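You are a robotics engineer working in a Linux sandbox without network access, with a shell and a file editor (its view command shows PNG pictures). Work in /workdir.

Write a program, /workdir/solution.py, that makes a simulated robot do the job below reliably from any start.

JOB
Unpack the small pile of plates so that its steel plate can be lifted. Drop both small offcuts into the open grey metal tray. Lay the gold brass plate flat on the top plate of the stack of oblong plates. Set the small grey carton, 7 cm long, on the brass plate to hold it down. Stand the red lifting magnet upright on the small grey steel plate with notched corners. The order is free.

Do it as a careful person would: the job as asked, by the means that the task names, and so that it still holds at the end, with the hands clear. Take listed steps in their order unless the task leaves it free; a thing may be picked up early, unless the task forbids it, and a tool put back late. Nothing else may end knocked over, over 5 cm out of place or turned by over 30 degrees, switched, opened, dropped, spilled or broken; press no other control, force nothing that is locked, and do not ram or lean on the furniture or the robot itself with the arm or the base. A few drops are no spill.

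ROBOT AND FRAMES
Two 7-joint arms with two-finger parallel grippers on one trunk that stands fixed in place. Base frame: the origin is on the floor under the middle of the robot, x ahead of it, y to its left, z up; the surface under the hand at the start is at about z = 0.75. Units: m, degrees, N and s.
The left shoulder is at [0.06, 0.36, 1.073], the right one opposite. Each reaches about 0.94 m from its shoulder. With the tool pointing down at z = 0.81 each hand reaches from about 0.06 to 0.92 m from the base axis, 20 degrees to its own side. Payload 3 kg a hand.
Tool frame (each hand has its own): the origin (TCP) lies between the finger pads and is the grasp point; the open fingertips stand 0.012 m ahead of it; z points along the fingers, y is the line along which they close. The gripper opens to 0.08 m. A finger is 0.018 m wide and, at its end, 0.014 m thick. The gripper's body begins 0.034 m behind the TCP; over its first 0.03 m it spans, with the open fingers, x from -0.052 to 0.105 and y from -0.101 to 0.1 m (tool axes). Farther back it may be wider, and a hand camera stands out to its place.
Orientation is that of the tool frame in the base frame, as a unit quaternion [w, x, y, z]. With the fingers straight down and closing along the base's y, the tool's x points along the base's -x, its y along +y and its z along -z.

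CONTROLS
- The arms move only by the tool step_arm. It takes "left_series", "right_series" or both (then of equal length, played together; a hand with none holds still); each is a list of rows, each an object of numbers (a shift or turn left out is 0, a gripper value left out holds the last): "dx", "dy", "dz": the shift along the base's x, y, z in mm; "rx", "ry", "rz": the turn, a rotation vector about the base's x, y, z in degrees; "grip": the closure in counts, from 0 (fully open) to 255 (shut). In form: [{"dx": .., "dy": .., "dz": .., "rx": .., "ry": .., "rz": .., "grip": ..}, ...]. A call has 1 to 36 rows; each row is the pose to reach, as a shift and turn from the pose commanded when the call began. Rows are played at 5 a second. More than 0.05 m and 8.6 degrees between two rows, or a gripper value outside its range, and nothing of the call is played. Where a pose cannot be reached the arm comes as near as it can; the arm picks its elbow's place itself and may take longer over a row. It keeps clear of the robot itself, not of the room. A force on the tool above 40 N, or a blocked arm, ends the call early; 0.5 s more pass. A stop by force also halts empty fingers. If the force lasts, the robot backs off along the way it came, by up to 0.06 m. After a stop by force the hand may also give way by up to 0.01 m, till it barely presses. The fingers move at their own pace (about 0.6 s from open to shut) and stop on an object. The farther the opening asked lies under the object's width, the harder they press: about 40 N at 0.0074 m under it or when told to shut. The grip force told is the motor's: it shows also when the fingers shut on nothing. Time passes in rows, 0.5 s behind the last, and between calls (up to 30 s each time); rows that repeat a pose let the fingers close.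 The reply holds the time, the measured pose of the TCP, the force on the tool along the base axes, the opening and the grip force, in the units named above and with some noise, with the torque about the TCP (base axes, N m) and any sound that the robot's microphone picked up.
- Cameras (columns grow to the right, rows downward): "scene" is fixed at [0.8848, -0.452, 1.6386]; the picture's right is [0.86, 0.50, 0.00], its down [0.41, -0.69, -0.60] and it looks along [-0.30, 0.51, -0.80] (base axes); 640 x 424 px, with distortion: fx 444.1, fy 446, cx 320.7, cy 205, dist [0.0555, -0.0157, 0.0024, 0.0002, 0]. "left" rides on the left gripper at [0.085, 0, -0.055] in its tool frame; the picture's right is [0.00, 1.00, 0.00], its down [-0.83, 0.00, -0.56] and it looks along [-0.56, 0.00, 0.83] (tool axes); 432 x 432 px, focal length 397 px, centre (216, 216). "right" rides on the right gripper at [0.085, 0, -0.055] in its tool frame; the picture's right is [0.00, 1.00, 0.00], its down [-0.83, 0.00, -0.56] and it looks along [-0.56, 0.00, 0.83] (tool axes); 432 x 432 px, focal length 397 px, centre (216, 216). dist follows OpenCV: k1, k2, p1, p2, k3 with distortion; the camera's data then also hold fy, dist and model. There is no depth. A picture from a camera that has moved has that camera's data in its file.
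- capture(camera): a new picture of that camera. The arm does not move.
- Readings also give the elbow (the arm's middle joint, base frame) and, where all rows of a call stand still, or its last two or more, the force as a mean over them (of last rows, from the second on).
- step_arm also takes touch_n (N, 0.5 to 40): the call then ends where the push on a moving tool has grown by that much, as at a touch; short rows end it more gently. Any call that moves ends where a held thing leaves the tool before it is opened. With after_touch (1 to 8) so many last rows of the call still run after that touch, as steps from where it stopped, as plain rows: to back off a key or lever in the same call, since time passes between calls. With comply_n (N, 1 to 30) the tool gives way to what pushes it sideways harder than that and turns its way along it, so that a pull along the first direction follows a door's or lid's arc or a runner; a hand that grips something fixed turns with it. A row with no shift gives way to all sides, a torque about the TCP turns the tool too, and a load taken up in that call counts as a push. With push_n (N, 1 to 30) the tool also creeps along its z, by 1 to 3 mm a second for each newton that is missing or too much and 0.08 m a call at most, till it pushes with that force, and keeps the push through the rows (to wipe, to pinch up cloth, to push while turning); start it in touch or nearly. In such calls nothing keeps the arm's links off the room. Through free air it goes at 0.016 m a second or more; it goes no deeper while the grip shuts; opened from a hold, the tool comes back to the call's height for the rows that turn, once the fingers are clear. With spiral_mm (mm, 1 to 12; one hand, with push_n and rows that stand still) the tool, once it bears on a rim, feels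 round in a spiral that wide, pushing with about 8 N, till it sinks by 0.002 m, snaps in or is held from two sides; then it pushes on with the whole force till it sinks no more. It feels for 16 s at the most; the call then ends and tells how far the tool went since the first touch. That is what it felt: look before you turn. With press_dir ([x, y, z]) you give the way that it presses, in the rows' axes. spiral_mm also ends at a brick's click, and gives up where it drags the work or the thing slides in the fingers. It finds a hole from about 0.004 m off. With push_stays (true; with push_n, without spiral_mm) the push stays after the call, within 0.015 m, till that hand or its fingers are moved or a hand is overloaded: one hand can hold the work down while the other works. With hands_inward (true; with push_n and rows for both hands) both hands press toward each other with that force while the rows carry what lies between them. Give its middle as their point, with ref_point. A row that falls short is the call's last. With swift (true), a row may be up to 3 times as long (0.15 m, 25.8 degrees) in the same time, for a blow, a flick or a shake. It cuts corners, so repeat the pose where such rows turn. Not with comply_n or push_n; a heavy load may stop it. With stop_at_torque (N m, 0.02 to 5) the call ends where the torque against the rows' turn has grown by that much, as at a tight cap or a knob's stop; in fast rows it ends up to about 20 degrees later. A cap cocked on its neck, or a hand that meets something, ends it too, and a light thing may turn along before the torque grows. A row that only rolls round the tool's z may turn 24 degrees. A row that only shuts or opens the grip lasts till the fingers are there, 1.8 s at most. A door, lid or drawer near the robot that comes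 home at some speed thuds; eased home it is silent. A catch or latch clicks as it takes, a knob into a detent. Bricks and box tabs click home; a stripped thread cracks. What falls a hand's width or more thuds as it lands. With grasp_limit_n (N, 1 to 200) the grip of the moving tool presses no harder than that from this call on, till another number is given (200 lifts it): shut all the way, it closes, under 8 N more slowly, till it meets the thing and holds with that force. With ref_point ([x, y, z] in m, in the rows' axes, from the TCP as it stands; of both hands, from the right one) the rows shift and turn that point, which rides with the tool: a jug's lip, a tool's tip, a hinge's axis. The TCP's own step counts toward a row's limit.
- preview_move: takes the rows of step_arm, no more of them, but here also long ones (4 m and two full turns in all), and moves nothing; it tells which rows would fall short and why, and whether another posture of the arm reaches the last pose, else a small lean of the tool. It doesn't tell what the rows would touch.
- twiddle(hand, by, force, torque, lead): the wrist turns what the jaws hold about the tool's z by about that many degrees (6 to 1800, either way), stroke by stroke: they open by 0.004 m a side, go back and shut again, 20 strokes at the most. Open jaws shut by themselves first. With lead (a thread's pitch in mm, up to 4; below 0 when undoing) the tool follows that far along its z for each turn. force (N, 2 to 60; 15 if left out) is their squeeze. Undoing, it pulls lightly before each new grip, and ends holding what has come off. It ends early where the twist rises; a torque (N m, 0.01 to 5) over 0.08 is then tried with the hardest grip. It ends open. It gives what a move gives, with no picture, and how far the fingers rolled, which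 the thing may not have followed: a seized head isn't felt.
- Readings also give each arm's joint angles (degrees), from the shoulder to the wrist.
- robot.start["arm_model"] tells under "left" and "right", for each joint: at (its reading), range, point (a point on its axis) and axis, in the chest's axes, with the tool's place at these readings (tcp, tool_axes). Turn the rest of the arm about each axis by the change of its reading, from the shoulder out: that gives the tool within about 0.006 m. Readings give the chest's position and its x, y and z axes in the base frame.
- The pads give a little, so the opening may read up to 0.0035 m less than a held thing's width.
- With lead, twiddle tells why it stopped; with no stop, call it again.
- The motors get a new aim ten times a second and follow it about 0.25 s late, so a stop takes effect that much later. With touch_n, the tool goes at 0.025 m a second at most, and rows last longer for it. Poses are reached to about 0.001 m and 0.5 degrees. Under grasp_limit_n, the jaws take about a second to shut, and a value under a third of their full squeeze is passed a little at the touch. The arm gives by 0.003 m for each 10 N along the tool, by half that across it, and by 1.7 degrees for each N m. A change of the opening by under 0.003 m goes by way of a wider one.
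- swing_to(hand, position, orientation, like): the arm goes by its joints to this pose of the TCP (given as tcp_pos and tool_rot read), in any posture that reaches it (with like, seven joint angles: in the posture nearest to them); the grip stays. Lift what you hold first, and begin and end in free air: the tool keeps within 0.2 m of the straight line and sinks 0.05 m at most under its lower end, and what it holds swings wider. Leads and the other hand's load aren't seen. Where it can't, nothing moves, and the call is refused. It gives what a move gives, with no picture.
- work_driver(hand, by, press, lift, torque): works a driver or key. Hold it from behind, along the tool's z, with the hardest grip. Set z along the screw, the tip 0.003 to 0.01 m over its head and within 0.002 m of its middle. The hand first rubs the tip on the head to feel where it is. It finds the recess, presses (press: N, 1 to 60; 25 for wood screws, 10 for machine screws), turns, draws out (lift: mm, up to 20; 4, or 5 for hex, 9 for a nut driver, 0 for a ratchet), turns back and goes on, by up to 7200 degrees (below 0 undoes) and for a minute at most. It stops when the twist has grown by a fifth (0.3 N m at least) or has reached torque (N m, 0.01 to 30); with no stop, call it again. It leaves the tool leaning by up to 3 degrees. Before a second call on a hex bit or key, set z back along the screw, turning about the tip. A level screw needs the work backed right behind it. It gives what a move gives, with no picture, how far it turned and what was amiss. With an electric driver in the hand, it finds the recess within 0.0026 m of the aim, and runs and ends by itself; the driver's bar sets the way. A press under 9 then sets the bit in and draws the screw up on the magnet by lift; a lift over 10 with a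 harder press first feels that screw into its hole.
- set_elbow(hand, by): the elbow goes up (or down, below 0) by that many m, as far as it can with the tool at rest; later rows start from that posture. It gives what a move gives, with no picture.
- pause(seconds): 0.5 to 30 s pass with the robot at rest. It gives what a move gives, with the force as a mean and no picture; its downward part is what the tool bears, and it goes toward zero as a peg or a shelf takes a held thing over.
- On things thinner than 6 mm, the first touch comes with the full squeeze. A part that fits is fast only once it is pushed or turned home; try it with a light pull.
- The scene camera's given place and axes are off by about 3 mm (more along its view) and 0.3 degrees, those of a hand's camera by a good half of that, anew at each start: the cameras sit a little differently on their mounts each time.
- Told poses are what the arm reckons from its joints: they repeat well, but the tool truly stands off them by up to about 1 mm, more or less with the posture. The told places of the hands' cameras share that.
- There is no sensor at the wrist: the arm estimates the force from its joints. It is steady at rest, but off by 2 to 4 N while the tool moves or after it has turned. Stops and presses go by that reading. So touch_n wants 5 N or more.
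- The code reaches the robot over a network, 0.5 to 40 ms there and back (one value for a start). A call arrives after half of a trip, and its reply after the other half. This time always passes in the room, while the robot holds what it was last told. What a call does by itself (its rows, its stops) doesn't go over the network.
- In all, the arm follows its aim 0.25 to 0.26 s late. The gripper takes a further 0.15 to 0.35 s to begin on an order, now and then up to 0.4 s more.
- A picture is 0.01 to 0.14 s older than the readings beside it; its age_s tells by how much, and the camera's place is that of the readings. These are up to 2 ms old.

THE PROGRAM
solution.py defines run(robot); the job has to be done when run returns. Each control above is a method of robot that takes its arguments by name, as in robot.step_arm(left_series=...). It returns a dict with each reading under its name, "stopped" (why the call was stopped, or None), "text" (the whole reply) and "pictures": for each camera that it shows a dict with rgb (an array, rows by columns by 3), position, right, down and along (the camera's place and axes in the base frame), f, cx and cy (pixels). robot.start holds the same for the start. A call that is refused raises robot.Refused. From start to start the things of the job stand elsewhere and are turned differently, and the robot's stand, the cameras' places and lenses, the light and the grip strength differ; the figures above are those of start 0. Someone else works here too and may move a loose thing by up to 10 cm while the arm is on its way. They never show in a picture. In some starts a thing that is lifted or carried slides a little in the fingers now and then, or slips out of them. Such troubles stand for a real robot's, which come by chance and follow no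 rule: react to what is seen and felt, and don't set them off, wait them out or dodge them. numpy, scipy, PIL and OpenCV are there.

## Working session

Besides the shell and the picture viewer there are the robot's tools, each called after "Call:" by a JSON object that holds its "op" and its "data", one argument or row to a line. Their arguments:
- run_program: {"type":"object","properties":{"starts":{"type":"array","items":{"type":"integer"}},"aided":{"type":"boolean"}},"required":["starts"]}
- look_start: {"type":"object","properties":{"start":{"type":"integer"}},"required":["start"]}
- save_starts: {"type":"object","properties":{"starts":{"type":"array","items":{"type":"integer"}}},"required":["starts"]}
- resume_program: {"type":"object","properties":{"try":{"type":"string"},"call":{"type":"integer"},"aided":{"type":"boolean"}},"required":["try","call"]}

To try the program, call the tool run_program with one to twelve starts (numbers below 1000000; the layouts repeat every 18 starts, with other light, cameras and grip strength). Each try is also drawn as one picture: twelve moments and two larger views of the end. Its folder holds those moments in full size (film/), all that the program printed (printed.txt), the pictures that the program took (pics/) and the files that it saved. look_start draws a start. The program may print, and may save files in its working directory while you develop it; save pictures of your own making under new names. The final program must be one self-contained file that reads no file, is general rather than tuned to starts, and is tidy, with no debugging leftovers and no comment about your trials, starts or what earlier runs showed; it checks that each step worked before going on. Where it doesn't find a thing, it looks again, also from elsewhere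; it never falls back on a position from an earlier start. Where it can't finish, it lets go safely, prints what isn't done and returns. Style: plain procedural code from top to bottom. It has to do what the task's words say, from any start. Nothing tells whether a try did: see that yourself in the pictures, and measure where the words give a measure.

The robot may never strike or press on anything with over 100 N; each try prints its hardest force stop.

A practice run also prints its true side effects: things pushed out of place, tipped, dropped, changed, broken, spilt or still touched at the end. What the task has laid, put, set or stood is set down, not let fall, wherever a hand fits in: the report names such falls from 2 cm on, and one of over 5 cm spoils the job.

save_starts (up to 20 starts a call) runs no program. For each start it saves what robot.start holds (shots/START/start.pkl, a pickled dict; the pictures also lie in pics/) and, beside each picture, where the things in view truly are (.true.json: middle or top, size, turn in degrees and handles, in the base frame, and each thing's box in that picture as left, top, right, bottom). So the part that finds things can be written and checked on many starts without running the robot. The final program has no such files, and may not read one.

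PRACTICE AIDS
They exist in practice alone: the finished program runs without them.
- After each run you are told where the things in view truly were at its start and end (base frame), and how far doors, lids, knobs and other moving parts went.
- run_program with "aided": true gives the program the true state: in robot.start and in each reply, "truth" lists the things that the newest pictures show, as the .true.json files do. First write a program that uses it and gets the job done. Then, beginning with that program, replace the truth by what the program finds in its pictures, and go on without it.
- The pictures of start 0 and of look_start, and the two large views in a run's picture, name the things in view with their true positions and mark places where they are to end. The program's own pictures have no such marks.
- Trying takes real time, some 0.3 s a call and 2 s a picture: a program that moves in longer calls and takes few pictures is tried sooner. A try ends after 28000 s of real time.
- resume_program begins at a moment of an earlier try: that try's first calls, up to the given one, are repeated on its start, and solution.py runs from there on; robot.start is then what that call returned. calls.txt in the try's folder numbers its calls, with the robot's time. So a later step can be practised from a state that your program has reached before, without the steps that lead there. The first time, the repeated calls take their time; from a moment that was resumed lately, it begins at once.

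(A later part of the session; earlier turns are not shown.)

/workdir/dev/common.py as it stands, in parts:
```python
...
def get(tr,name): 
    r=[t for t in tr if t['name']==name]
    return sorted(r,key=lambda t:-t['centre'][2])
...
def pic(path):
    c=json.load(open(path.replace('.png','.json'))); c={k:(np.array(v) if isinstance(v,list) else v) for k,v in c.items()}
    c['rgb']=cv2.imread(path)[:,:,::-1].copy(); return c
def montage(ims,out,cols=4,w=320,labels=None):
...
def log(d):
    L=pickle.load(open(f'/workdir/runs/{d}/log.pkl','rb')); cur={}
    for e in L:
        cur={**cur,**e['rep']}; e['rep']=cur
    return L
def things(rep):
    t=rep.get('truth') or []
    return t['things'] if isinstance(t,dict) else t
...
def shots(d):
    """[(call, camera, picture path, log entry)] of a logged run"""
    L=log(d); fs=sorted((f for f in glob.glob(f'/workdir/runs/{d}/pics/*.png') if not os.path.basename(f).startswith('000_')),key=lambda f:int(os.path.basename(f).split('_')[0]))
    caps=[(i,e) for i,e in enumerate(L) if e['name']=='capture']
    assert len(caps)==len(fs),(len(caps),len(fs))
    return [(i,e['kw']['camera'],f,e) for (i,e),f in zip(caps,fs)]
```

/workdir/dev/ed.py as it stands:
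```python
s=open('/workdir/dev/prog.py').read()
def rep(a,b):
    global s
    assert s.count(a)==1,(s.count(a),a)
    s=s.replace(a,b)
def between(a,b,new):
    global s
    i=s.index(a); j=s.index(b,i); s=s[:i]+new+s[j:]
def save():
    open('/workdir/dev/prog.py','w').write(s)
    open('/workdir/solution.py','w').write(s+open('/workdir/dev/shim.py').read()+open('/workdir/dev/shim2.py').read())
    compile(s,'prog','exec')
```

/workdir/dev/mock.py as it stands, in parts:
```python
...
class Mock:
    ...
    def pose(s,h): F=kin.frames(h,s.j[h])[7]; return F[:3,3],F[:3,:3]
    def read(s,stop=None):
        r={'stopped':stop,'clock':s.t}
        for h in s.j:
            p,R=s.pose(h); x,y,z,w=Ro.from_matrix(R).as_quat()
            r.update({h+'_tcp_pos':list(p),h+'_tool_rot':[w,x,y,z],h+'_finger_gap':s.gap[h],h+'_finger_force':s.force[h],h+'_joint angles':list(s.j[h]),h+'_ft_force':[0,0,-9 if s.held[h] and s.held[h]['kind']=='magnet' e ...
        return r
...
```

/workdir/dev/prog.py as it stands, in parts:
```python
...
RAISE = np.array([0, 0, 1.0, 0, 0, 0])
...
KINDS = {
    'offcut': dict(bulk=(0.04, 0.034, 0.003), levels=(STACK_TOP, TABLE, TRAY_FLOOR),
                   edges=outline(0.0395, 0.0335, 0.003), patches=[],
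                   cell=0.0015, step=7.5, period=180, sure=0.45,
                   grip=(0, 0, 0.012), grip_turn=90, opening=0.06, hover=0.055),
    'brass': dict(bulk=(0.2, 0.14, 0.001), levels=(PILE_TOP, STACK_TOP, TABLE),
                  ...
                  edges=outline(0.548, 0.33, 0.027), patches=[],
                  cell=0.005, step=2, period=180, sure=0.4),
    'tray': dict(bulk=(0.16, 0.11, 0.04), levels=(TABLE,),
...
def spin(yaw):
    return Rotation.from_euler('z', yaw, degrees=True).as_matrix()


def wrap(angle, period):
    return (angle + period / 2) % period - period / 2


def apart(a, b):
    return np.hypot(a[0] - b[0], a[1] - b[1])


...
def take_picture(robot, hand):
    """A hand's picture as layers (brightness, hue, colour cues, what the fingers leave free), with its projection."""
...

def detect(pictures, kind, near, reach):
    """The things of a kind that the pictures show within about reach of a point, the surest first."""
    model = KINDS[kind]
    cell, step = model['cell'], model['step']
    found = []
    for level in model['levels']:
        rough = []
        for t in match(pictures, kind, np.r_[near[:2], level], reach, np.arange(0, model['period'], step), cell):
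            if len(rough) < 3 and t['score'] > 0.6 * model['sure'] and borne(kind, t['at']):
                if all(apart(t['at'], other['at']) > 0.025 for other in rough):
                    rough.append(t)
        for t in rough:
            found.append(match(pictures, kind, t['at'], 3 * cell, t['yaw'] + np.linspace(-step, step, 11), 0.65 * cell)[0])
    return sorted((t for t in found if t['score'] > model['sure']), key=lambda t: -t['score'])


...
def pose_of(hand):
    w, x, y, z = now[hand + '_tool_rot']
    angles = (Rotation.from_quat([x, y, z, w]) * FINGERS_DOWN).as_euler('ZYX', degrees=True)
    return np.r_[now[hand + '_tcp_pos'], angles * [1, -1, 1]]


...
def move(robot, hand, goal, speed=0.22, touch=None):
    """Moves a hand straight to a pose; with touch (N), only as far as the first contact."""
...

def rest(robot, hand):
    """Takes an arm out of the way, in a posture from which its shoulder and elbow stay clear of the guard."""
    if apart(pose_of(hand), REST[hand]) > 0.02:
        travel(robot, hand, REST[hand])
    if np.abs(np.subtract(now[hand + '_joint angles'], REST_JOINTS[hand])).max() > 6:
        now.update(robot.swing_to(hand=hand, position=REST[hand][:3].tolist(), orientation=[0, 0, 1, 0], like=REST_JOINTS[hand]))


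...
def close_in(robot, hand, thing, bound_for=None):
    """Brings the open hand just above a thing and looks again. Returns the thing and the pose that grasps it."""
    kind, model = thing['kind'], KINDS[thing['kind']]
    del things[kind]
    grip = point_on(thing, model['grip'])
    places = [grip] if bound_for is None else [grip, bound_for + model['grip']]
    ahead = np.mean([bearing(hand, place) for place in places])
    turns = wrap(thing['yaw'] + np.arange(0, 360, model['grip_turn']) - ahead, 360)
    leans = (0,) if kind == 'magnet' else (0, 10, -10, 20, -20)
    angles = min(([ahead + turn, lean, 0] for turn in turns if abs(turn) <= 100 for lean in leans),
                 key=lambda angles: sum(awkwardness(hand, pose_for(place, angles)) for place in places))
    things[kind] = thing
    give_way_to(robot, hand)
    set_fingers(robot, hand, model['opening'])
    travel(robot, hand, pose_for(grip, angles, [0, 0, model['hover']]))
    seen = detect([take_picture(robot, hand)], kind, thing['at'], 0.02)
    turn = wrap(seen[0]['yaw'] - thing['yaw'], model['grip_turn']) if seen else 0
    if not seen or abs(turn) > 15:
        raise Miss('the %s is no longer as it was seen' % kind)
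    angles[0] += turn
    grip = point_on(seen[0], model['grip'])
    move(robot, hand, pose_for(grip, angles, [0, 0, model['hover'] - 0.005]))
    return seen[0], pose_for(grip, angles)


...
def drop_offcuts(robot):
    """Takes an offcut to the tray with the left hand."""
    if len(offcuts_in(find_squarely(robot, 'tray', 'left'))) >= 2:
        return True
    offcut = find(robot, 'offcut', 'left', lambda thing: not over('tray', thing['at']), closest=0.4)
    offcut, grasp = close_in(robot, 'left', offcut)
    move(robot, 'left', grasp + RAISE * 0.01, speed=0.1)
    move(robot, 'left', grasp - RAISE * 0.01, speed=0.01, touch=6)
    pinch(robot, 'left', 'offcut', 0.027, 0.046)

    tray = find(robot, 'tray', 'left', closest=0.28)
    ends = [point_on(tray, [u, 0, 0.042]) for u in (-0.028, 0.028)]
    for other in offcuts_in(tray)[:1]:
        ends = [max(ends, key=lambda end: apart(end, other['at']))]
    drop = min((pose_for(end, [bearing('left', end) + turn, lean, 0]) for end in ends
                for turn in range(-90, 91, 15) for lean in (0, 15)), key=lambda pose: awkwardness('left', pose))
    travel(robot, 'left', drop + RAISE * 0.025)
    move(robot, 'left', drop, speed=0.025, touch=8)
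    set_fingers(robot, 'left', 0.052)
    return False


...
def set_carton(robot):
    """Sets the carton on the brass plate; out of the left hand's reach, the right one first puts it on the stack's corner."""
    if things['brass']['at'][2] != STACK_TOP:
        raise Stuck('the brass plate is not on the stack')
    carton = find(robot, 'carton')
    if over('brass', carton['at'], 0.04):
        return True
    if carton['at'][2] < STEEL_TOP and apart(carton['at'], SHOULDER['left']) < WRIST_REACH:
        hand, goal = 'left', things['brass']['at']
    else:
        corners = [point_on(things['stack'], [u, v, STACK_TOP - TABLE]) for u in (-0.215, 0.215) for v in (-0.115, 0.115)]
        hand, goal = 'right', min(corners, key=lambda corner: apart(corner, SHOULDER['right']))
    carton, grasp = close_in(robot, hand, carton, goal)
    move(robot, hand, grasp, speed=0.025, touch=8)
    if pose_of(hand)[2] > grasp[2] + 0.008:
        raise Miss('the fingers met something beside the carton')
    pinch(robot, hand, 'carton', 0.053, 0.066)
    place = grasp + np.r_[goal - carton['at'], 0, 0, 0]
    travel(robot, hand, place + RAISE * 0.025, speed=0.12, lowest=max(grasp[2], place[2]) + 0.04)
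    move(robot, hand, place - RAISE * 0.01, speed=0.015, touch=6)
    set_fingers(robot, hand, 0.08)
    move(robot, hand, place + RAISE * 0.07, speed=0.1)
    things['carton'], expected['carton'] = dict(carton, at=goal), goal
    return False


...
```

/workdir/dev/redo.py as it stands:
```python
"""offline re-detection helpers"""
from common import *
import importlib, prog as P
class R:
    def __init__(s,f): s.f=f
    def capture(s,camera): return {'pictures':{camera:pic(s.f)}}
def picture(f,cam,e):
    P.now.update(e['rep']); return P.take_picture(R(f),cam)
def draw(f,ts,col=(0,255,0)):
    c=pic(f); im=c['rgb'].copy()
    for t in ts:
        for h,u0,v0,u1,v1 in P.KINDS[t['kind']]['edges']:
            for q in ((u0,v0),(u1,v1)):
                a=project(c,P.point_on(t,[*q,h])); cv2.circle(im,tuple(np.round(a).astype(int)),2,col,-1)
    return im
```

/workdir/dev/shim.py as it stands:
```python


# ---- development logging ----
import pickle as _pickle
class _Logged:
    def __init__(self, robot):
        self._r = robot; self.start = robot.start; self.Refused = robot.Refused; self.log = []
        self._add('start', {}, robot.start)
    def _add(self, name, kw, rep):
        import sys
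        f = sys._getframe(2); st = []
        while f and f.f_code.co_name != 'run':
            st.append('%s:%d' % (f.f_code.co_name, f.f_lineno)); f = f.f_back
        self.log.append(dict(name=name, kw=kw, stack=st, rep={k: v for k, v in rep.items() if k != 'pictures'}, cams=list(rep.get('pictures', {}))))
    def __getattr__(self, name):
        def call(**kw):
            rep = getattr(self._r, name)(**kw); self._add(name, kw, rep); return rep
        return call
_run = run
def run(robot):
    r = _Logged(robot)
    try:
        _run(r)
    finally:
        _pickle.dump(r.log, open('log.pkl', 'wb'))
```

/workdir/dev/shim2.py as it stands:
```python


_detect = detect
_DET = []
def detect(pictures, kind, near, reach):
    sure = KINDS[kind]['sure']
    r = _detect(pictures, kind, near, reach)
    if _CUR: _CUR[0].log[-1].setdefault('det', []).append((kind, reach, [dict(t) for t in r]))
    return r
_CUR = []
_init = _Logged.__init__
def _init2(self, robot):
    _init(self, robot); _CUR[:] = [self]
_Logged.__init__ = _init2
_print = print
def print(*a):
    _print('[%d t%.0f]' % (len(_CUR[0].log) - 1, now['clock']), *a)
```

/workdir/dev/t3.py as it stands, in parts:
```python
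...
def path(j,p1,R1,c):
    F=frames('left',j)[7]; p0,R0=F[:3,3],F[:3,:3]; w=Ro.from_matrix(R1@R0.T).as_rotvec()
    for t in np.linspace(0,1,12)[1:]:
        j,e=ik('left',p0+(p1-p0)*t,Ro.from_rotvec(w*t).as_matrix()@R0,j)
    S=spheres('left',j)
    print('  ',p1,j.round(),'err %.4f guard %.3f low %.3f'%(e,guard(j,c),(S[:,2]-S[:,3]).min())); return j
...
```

```bash
cd /workdir/dev; cat > d4.py <<'E'
from common import *
import sys
for run in sorted(os.listdir('../runs')):
    if len(sys.argv)>1 and run[:3] not in sys.argv[1:]: continue
    try: L=log(run)
    except Exception as ex: continue
    out=[]
    for nm in ('scrap tray','steel cover','magnet','brass'):
        last=None
        for i,e in enumerate(L):
            T=[t for t in things(e['rep']) if nm in t['name']]
            if not T: continue
            c=np.array(T[0]['centre'])
            if last is not None and abs(c[2]-last[2])<.003 and .012<np.linalg.norm(c-last): out.append((nm,i,(c-last).round(3).tolist(),c[2]))
            last=c
    print(run,len(L),out,end=' | ')
E
python3 d4.py; cat > d5.py <<'E'
from redo import *
import sys,collections
rng=np.random.default_rng(0)
D=collections.defaultdict(list)
for run in sorted(os.listdir('../runs')):
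    if run[:3] not in sys.argv[1:]: continue
    for i,cam,f,e in shots(run):
        for k,reach,ts in e.get('det',[]):
            if reach==0.02 and ts:
                pc=picture(f,cam,e); at=ts[0]['at']; P.borne=lambda k,p:p[2]==at[2]
                P.KINDS[k]['sure']=0.1; lv=P.KINDS[k]['levels']; P.KINDS[k]['levels']=(at[2],)
                for a in range(0,360,45):
                    r=P.detect([pc],k,at+P.spin(a+ts[0]['yaw'])@[rng.uniform(.03,.07),0,0],0.02)
                    if r and P.apart(r[0]['at'],at)>.008 and abs(P.wrap(r[0]['yaw']-ts[0]['yaw'],P.KINDS[k]['grip_turn']))<15: D[k].append((round(float(r[0]['score']),2),round(float(P.apart(r[0]['at'],at)),3)))
                P.KINDS[k]['levels']=lv
for k in D: print(k,len(D[k]),sorted(D[k])[::-1][:12])
E
echo; time python3 d5.py 007 008
```

```text
003_start1 216 [] | 003_start10 224 [('magnet', 159, [0.342, 0.051, 0.002], np.float64(0.98)), ('magnet', 197, [0.001, -0.021, 0.001], np.float64(0.98)), ('magnet', 216, [0.0, -0.02, 0.001], np.float64(0.981))] | 003_start13 138 [('magnet', 129, [0.354, 0.254, 0.0], np.float64(0.978))] | 003_start17 138 [('magnet', 129, [0.283, 0.172, 0.002], np.float64(0.98))] | 003_start2 194 [('magnet', 129, [0.263, 0.31, 0.001], np.float64(0.98)), ('magnet', 148, [-0.009, -0.018, 0.001], np.float64(0.979)), ('magnet', 186, [-0.008, -0.022, 0.001], np.float64(0.98))] | 003_start3 209 [('magnet', 144, [0.38, 0.003, 0.002], np.float64(0.979)), ('magnet', 182, [0.016, -0.018, 0.001], np.float64(0.979)), ('magnet', 201, [0.018, -0.016, 0.002], np.float64(0.981)), ('brass', 61, [-0.016, 0.534, 0.0], np.float64(0.969))] | 003_start4 157 [('magnet', 148, [0.018, -0.012, 0.001], np.float64(0.98))] | 003_start5 154 [('magnet', 145, [0.23, 0.302, 0.002], np.float64(0.986))] | 003_start6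 145 [('magnet', 136, [0.324, 0.074, 0.001], np.float64(0.984))] | 003_start7 219 [('magnet', 155, [-0.011, -0.026, 0.0], np.float64(0.818)), ('magnet', 192, [0.016, 0.022, 0.002], np.float64(0.978)), ('magnet', 211, [0.016, 0.024, 0.002], np.float64(0.979))] | 003_start8 221 [('brass', 93, [-0.014, 0.535, 0.002], np.float64(0.969))] | 003_start9 150 [] | 006_start1 82 [('magnet', 28, [0.101, -0.049, 0.002], np.float64(0.991)), ('magnet', 29, [-0.102, 0.049, 0.001], np.float64(0.992)), ('magnet', 50, [-0.1, 0.051, 0.0], np.float64(0.992)), ('magnet', 71, [-0.1, 0.05, 0.0], np.float64(0.992))] | 006_start17 66 [('magnet', 8, [-0.01, -0.007, 0.002], np.float64(0.824)), ('magnet', 13, [-0.1, 0.05, 0.0], np.float64(0.992)), ('magnet', 34, [-0.101, 0.051, 0.0], np.float64(0.992)), ('magnet', 54, [0.1, -0.051, 0.002], np.float64(0.992)), ('magnet', 55, [-0.1, 0.052, -0.001], np.float64(0.991))] | 006_start9 82 [('magnet', 24, [0.0, 0.012, 0.002], np.float64(0.824)), ('magnet', 29, [-0.101, 0.051, 0.0], np.float64(0.992)), ('magnet', 50, [-0.1, 0.052, -0.001], np.float64(0.991)), ('magnet', 71, [-0.101, 0.052, -0.001], np.float64(0.991))] | 007_start0 188 [('magnet', 168, [0.166, 0.018, 0.001], np.float64(0.993))] | 007_start1 189 [('magnet', 169, [0.155, 0.227, 0.0], np.float64(0.992))] | 007_start10 262 [('magnet', 240, [0.17, 0.027, 0.0], np.float64(0.993)), ('magnet', 241, [0.169, 0.028, 0.0], np.float64(0.993))] | 007_start15 171 [('magnet', 151, [0.164, 0.062, -0.001], np.float64(0.993)), ('magnet', 153, [-0.001, -0.012, -0.002], np.float64(0.958))] | 008_start20 226 [('magnet', 204, [0.14, 0.164, -0.001], np.float64(0.993)), ('magnet', 205, [0.13, 0.154, 0.0], np.float64(0.993))] | 008_start21 160 [('magnet', 138, [0.183, 0.001, 0.0], np.float64(0.993)), ('magnet', 139,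 [0.182, 0.004, -0.001], np.float64(0.992))] | 008_start22 267 [('magnet', 212, [0.241, 0.185, -0.001], np.float64(0.992))] | 008_start24 165 [('magnet', 144, [0.326, 0.065, 0.0], np.float64(0.993))] | 008_start25 159 [('magnet', 138, [0.317, 0.078, -0.001], np.float64(0.992))] | 008_start26 176 [('magnet', 155, [0.187, 0.179, -0.001], np.float64(0.992))] | 008_start28 183 [('magnet', 160, [0.169, 0.028, -0.001], np.float64(0.992)), ('magnet', 161, [0.169, 0.029, -0.001], np.float64(0.991))] | 008_start29 159 [('magnet', 137, [0.203, 0.036, -0.001], np.float64(0.992)), ('magnet', 138, [0.187, 0.032, -0.001], np.float64(0.991))] | 008_start30 202 [('magnet', 179, [0.175, 0.134, 0.0], np.float64(0.993)), ('magnet', 180, [0.163, 0.125, 0.0], np.float64(0.993))] | 008_start32 159 [('magnet', 137, [0.184, 0.037, 0.0], np.float64(0.993)), ('magnet', 138, [0.185, 0.036, 0.0], np.float64(0.993))] | 
offcut 132 [(0.81, 0.041), (0.63, 0.049), (0.63, 0.049), (0.45, 0.04), (0.36, 0.016), (0.3, 0.04), (0.3, 0.019), (0.3, 0.013), (0.29, 0.042), (0.29, 0.042), (0.29, 0.042), (0.29, 0.039)]
carton 156 [(0.89, 0.017), (0.87, 0.009), (0.85, 0.018), (0.84, 0.018), (0.83, 0.015), (0.83, 0.014), (0.79, 0.016), (0.79, 0.012), (0.78, 0.017), (0.76, 0.015), (0.76, 0.01), (0.76, 0.009)]
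magnet 39 [(0.88, 0.008), (0.84, 0.008), (0.77, 0.009), (0.75, 0.011), (0.74, 0.009), (0.72, 0.011), (0.7, 0.012), (0.7, 0.009), (0.67, 0.01), (0.64, 0.054), (0.64, 0.011), (0.63, 0.012)]
real	0m42.050s
user	0m41.991s
sys	0m0.132s
```

```bash
cd /workdir/dev; python3 - <<'E'
from redo import *
S=shots('008_start30'); ims=[];lab=[]
for i,cam,f,e in S:
    if i in (10,101,105,131,135,146): ims.append(pic(f)['rgb']); lab.append(i)
ims.append(cv2.imread('/workdir/runs/008_start30/pics/000_scene.png')[:,:,::-1] if os.path.exists('/workdir/runs/008_start30/pics/000_scene.png') else ims[0]); lab.append('s')
montage(ims[:6],'/tmp/a.png',3,432,lab)
E
```

```text
(no output)
```

View /tmp/a.png

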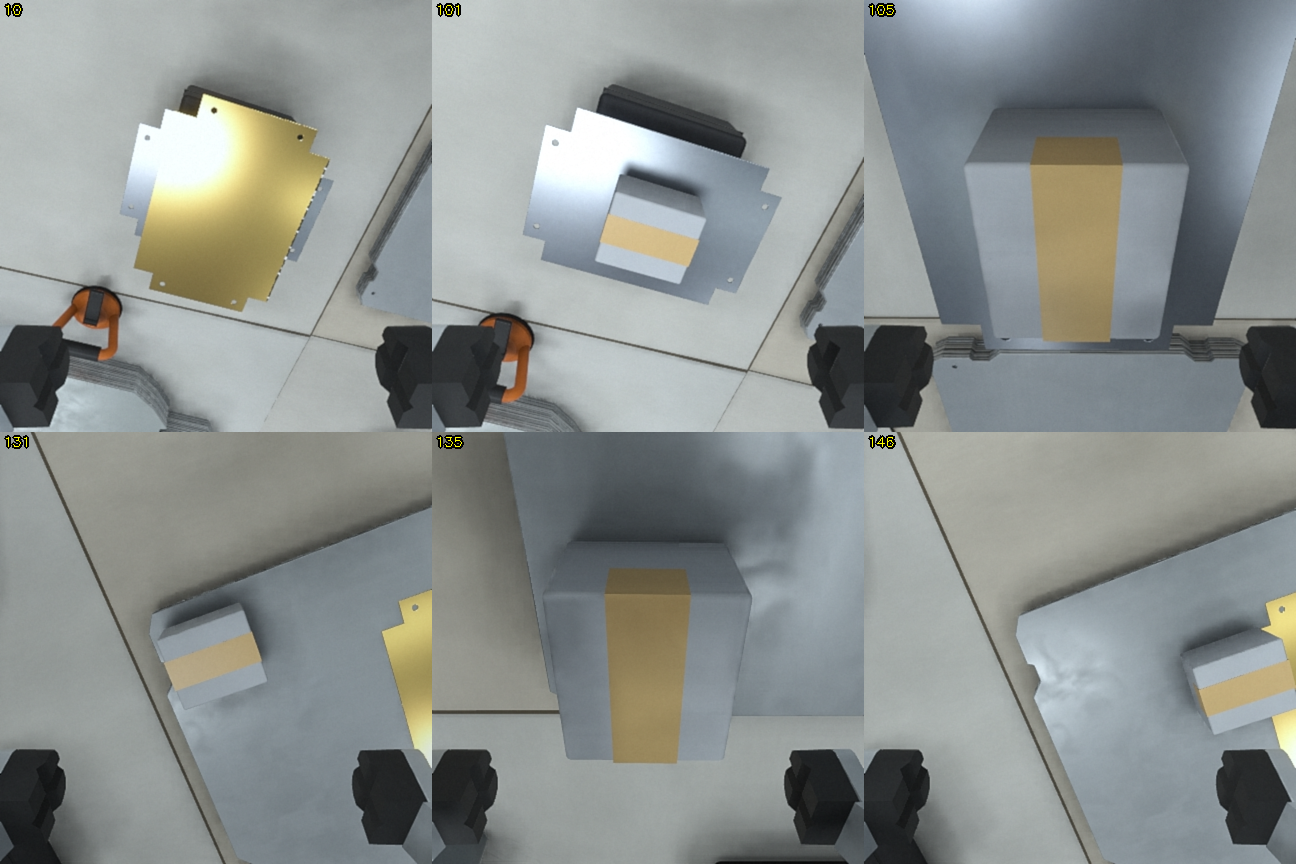

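```bash
cd /workdir/dev; cp prog.py prog_008.py; python3 - <<'E'
from ed import *
rep('''def detect(pictures, kind, near, reach):
    """The things of a kind that the pictures show within about reach of a point, the surest first."""
    model = KINDS[kind]
    cell, step = model['cell'], model['step']
''','''def detect(pictures, kind, near, reach, slack=0.0):
    """The things of a kind that the pictures show within about reach of a point, the surest first."""
    model = KINDS[kind]
    cell, step, least = model['cell'], model['step'], model['sure'] - slack
''')
rep("t['score'] > 0.6 * model['sure'] and","t['score'] > 0.6 * least and")
rep("if t['score'] > model['sure']), key","if t['score'] > least), key")
rep('''    seen = detect([take_picture(robot, hand)], kind, thing['at'], 0.02)
''','''    # A faint match will do where it only confirms the place.
    seen = [t for t in detect([take_picture(robot, hand)], kind, thing['at'], 0.02, slack=0.17)
            if t['score'] > model['sure'] or np.linalg.norm(t['at'] - thing['at']) < 0.008]
''')
rep("cell=0.005, step=2, period=180, sure=0.4)","cell=0.005, step=2, period=180, sure=0.37)")
rep('''def rest(robot, hand):''','''def touch_down(robot, hand, pose):
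    """Lowers a hand till it touches at about that pose; a touch that comes too early is felt for again."""
    for _ in range(3):
        move(robot, hand, pose - RAISE * 0.01, speed=0.012, touch=6)
        if pose_of(hand)[2] < pose[2] + 0.0025:
            return


def rest(robot, hand):''')
rep("    move(robot, 'left', grasp - RAISE * 0.01, speed=0.01, touch=6)\n","    touch_down(robot, 'left', grasp)\n")
rep("    move(robot, hand, place - RAISE * 0.01, speed=0.015, touch=6)\n","    touch_down(robot, hand, place)\n")
s2=open('shim2.py').read().replace("def detect(pictures, kind, near, reach):","def detect(pictures, kind, near, reach, **kw):").replace("_detect(pictures, kind, near, reach)","_detect(pictures, kind, near, reach, **kw)")
open('shim2.py','w').write(s2)
save()
E
grep -n "def detect\|detect=" mock.py; sed -n 1,80p mock.py
```

```text
67:    def detect(s,pictures,kind,near,reach,*a,**k): return [dict(o) for o in s.w if o['kind']==kind and P.apart(o['at'],near)<reach and not any(o is x for x in s.held.values())]
69:    m=Mock(*a); P.take_picture=m.picture; P.detect=m.detect; out=[]; P.print=lambda *a:out.append(' '.join(map(str,a)))
"""Kinematic mock: min-norm IK, truth-based detection; reports guard and thing clearances."""
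from common import *
import kin, sys, importlib
import prog as P
class Mock:
    class Refused(Exception): pass
    def __init__(s,n,seed=None):
        d=load(n); t=truth(n); s.rng=np.random.default_rng(seed); s.noisy=seed is not None
        s.j={h:np.array(d[h+'_joint angles'],float) for h in ('left','right')}; s.gap={h:.08 for h in s.j}; s.force={h:0 for h in s.j}; s.held={h:None for h in s.j}
        mk=lambda k,o,z:dict(kind=k,at=np.r_[o['centre'][:2],z],yaw=o['yaw'],score=1)
        b=get(t,'brass cover plate')[0]
        s.w=[mk('brass',b,P.PILE_TOP),dict(mk('steel',b,P.STEEL_TOP),yaw=90),dict(mk('carton',b,P.STEEL_TOP),yaw=90),mk('stack',get(t,'oblong aluminium plate')[0],P.TABLE),mk('tray',get(t,'scrap tray')[0],P.TABLE),mk('magnet',get(t,'lifting magnet')[0],P.TABLE)]+[mk('offcut',o,P.STACK_TOP) for o in get(t,'aluminium offcut')]
        s.pile=b['centre']; s.t=0; s.calls=0; s.pics=0; s.worst={}; s.start=s.read()
    def pose(s,h): F=kin.frames(h,s.j[h])[7]; return F[:3,3],F[:3,:3]
    def read(s,stop=None):
        r={'stopped':stop,'clock':s.t}
        for h in s.j:
            p,R=s.pose(h); x,y,z,w=Ro.from_matrix(R).as_quat()
            r.update({h+'_tcp_pos':list(p),h+'_tool_rot':[w,x,y,z],h+'_finger_gap':s.gap[h],h+'_finger_force':s.force[h],h+'_joint angles':list(s.j[h]),h+'_ft_force':[0,0,-9 if s.held[h] and s.held[h]['kind']=='magnet' else 0]})
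        return r
    def low(s,k,v):
        if k not in s.worst or v<s.worst[k][0]:
            f=sys._getframe(2); st=[]
            while f.f_code.co_name!='accomplish': st.append(f.f_code.co_name[:6]); f=f.f_back
            h=sys._getframe(1).f_locals['h']; p,R=s.pose(h); s.worst[k]=(round(float(v),3),'/'.join(st[-2:]),str(p.round(2)),str(Ro.from_matrix(R@np.diag([-1,1,-1])).as_euler('ZYX',degrees=True).round()),str(s.j[h].round()))
    def level(s,p):
        for k,z in (('stack',P.STACK_TOP),('tray',P.TRAY_FLOOR),('steel',P.STEEL_TOP)):
            o=[w for w in s.w if w['kind']==k][0]
            if all(np.abs(((p-o['at'])@P.spin(o['yaw']))[:2])<np.array(P.KINDS[k]['bulk'][:2])/2): return z
        return P.TABLE
    def release(s,h,slip=False):
        o=s.held[h]; p,R=s.pose(h); p=p.copy(); s.held[h]=None
        if o['kind']=='brass': p[1]-=.04
        o['yaw']+=np.degrees(np.arctan2(-R[1,0],-R[0,0]))-s.y0
        if o['kind']=='magnet': p-=P.spin(o['yaw'])[:,1]*.0295
        if slip: p[:2]+=s.rng.normal(0,.02,2); o['yaw']+=s.rng.uniform(-90,90)
        o['at']=np.r_[p[:2],s.level(p)]
    def step_arm(s,touch_n=None,**kw):
        (k,rows),=kw.items(); h=k[:-7]; p0,R0=s.pose(h); s.calls+=1; s.t+=.5+.2*len(rows); assert 1<=len(rows)<=36
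        last=np.zeros(6)
        for r in rows:
            if 'grip' in r:
                g=.08*(1-r['grip']/255); s.t+=.5
                if g==0 and not s.held[h]:
                    s.gap[h]=0; s.force[h]=30; s.y0=np.degrees(np.arctan2(-R0[1,0],-R0[0,0]))
                    for o in s.w:
                        gp=P.KINDS[o['kind']].get('grip',(0,.063,0) if o['kind']=='brass' else None)
                        if gp is not None and np.linalg.norm(P.point_on(o,gp)-p0)<.015: s.held[h]=o; s.gap[h]=dict(offcut=.039,brass=.001,carton=.06,magnet=0)[o['kind']]
                elif g>0:
                    s.gap[h]=g; s.force[h]=0
                    if s.held[h]: s.release(h)
                continue
            v=np.array([r[k] for k in ('dx','dy','dz','rx','ry','rz')]); assert np.linalg.norm((v-last)[:3])<50 and np.linalg.norm((v-last)[3:])<8.6,v-last; last=v
            s.j[h],e=kin.ik(h,p0+v[:3]/1000,Ro.from_rotvec(v[3:],degrees=True).as_matrix()@R0,s.j[h],it=6)
            s.low('ik',-e); s.low('limit',min((s.j[h]-kin.LO).min(),(kin.HI-s.j[h]).min())); s.low('j4',s.j[h][3])
            if h=='left': s.low('guard',kin.guard(s.j[h],s.pile)); s.low('-j1',-s.j[h][0]); s.low('j1',s.j[h][0])
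            o='left' if h=='right' else 'right'; A,B=kin.spheres(h,s.j[h]),kin.spheres(o,s.j[o]); s.low('arms',(np.linalg.norm(A[:,None,:3]-B[None,:,:3],axis=2)-A[:,None,3]-B[None,:,3]).min())
            top=1.022 if s.w[5]['at'][2]>.8 else .932
            if h=='left': s.low('pile',kin.boxdist(A,(s.pile[0]-.1,s.pile[1]-.1,.75),(s.pile[0]+.1,s.pile[1]+.1,top)))
            if s.noisy and s.held[h] and s.held[h]['kind'] in('offcut','carton') and s.rng.random()<.02:
                s.release(h,True); s.gap[h]=0; return s.read('left the tool')
        return s.read()
    def swing_to(s,hand,position,orientation,like):
        w,x,y,z=orientation; s.j[hand],e=kin.ik(hand,np.array(position),Ro.from_quat([x,y,z,w]).as_matrix(),like); s.t+=2; s.calls+=1; return s.read()
    def pause(s,seconds): return s.read()
    def picture(s,robot,h): s.pics+=1; return {}
    def detect(s,pictures,kind,near,reach,*a,**k): return [dict(o) for o in s.w if o['kind']==kind and P.apart(o['at'],near)<reach and not any(o is x for x in s.held.values())]
def job(a):
    m=Mock(*a); P.take_picture=m.picture; P.detect=m.detect; out=[]; P.print=lambda *a:out.append(' '.join(map(str,a)))
    P.run(m); return a,m.t,m.calls,m.pics,m.worst,[o for o in out if not o.startswith('Done') and 'slipped' not in o]
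if __name__=='__main__':
    from multiprocessing import Pool
    for jobs in ([(n,None) for n in range(18)],[(n%18,n) for n in range(int(sys.argv[1]))]):
        with Pool(2) as p: R=p.map(job,jobs)
        if not R: continue
        print('time',np.mean([r[1] for r in R]),'calls',np.mean([r[2] for r in R]),'pics',np.mean([r[3] for r in R]))
        for k in R[0][4]:
            for w in sorted((*r[4][k],r[0]) for r in R)[:3 if k in ('limit','-j1','pile') else 1]: print(k,*w)
        for r in R:
            if r[5]: print(r[0],r[5][:3])
```

```bash
cd /workdir/dev; python3 mock.py 0 | cut -c1-150
```

```text
time 220.77777777777771 calls 129.72222222222223 pics 30.444444444444443
ik -0.0 rest/stand_ [ 0.45 -0.55  1.12] [ 0. -0. -0.] [-19. -22.  -6. 134.  -3.  68. -24.] (17, None)
limit 1.281 move/stand_ [ 0.37 -0.38  0.86] [28. -0.  0.] [ -9. -14.   8. 173.   5.  21. -35.] (12, None)
limit 3.176 move/stand_ [ 0.36 -0.26  0.86] [ 0. -0.  0.] [ -1. -12.  24. 171.  14.  21.   9.] (14, None)
limit 3.878 travel/drop_o [0.35 0.23 0.85] [-25.  -0.  -0.] [  9.  -9.  18. 170.   9.  18.  -6.] (7, None)
j4 45.617 move/lay_br [ 0.78 -0.14  0.93] [  0.  -0. -80.] [ 19.  71.  13.  46.  80.  59. -24.] (6, None)
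arms 0.135 find/drop_o [ 0.4  -0.2   0.95] [-59.  18.  -0.] [ 40.  40.  26.  80. -15.  82.   8.] (15, None)
guard 0.028 move/lay_br [ 0.78 -0.12  0.96] [  0.   0. -93.] [ 13.  70.  21.  50.  86.  64. -32.] (8, None)
-j1 -47.627 move/drop_o [ 0.59 -0.23  0.79] [12. -0. -0.] [48. 70.  0. 48. -0. 62. 60.] (10, None)
-j1 -41.203 move/drop_o [ 0.38 -0.2   0.79] [-61.  -0.   0.] [ 41.  42.  20. 104. -22.  38.  14.] (15, None)
-j1 -41.172 move/drop_o [ 0.41 -0.11  0.79] [-53.  -0.   0.] [ 41.  33.  11. 118. -12.  30.   8.] (2, None)
j1 -30.396 travel/rest [0.55 0.5  1.12] [-0.  0. -0.] [-30.  -9.  14. 121.   2.  68. -18.] (1, None)
pile -0.026 move/drop_o [ 0.57 -0.04  0.79] [-23.  -0.  -0.] [ 30.  40.   9. 104. -10.  36.  21.] (4, None)
pile -0.003 move/drop_o [ 0.59 -0.23  0.79] [12. -0. -0.] [48. 70.  0. 48. -0. 62. 60.] (10, None)
pile 0.046 move/lay_br [ 0.73 -0.04  0.93] [  0.  -0. -80.] [ 12.  50.   9.  82.  89.  65. -41.] (1, None)
```

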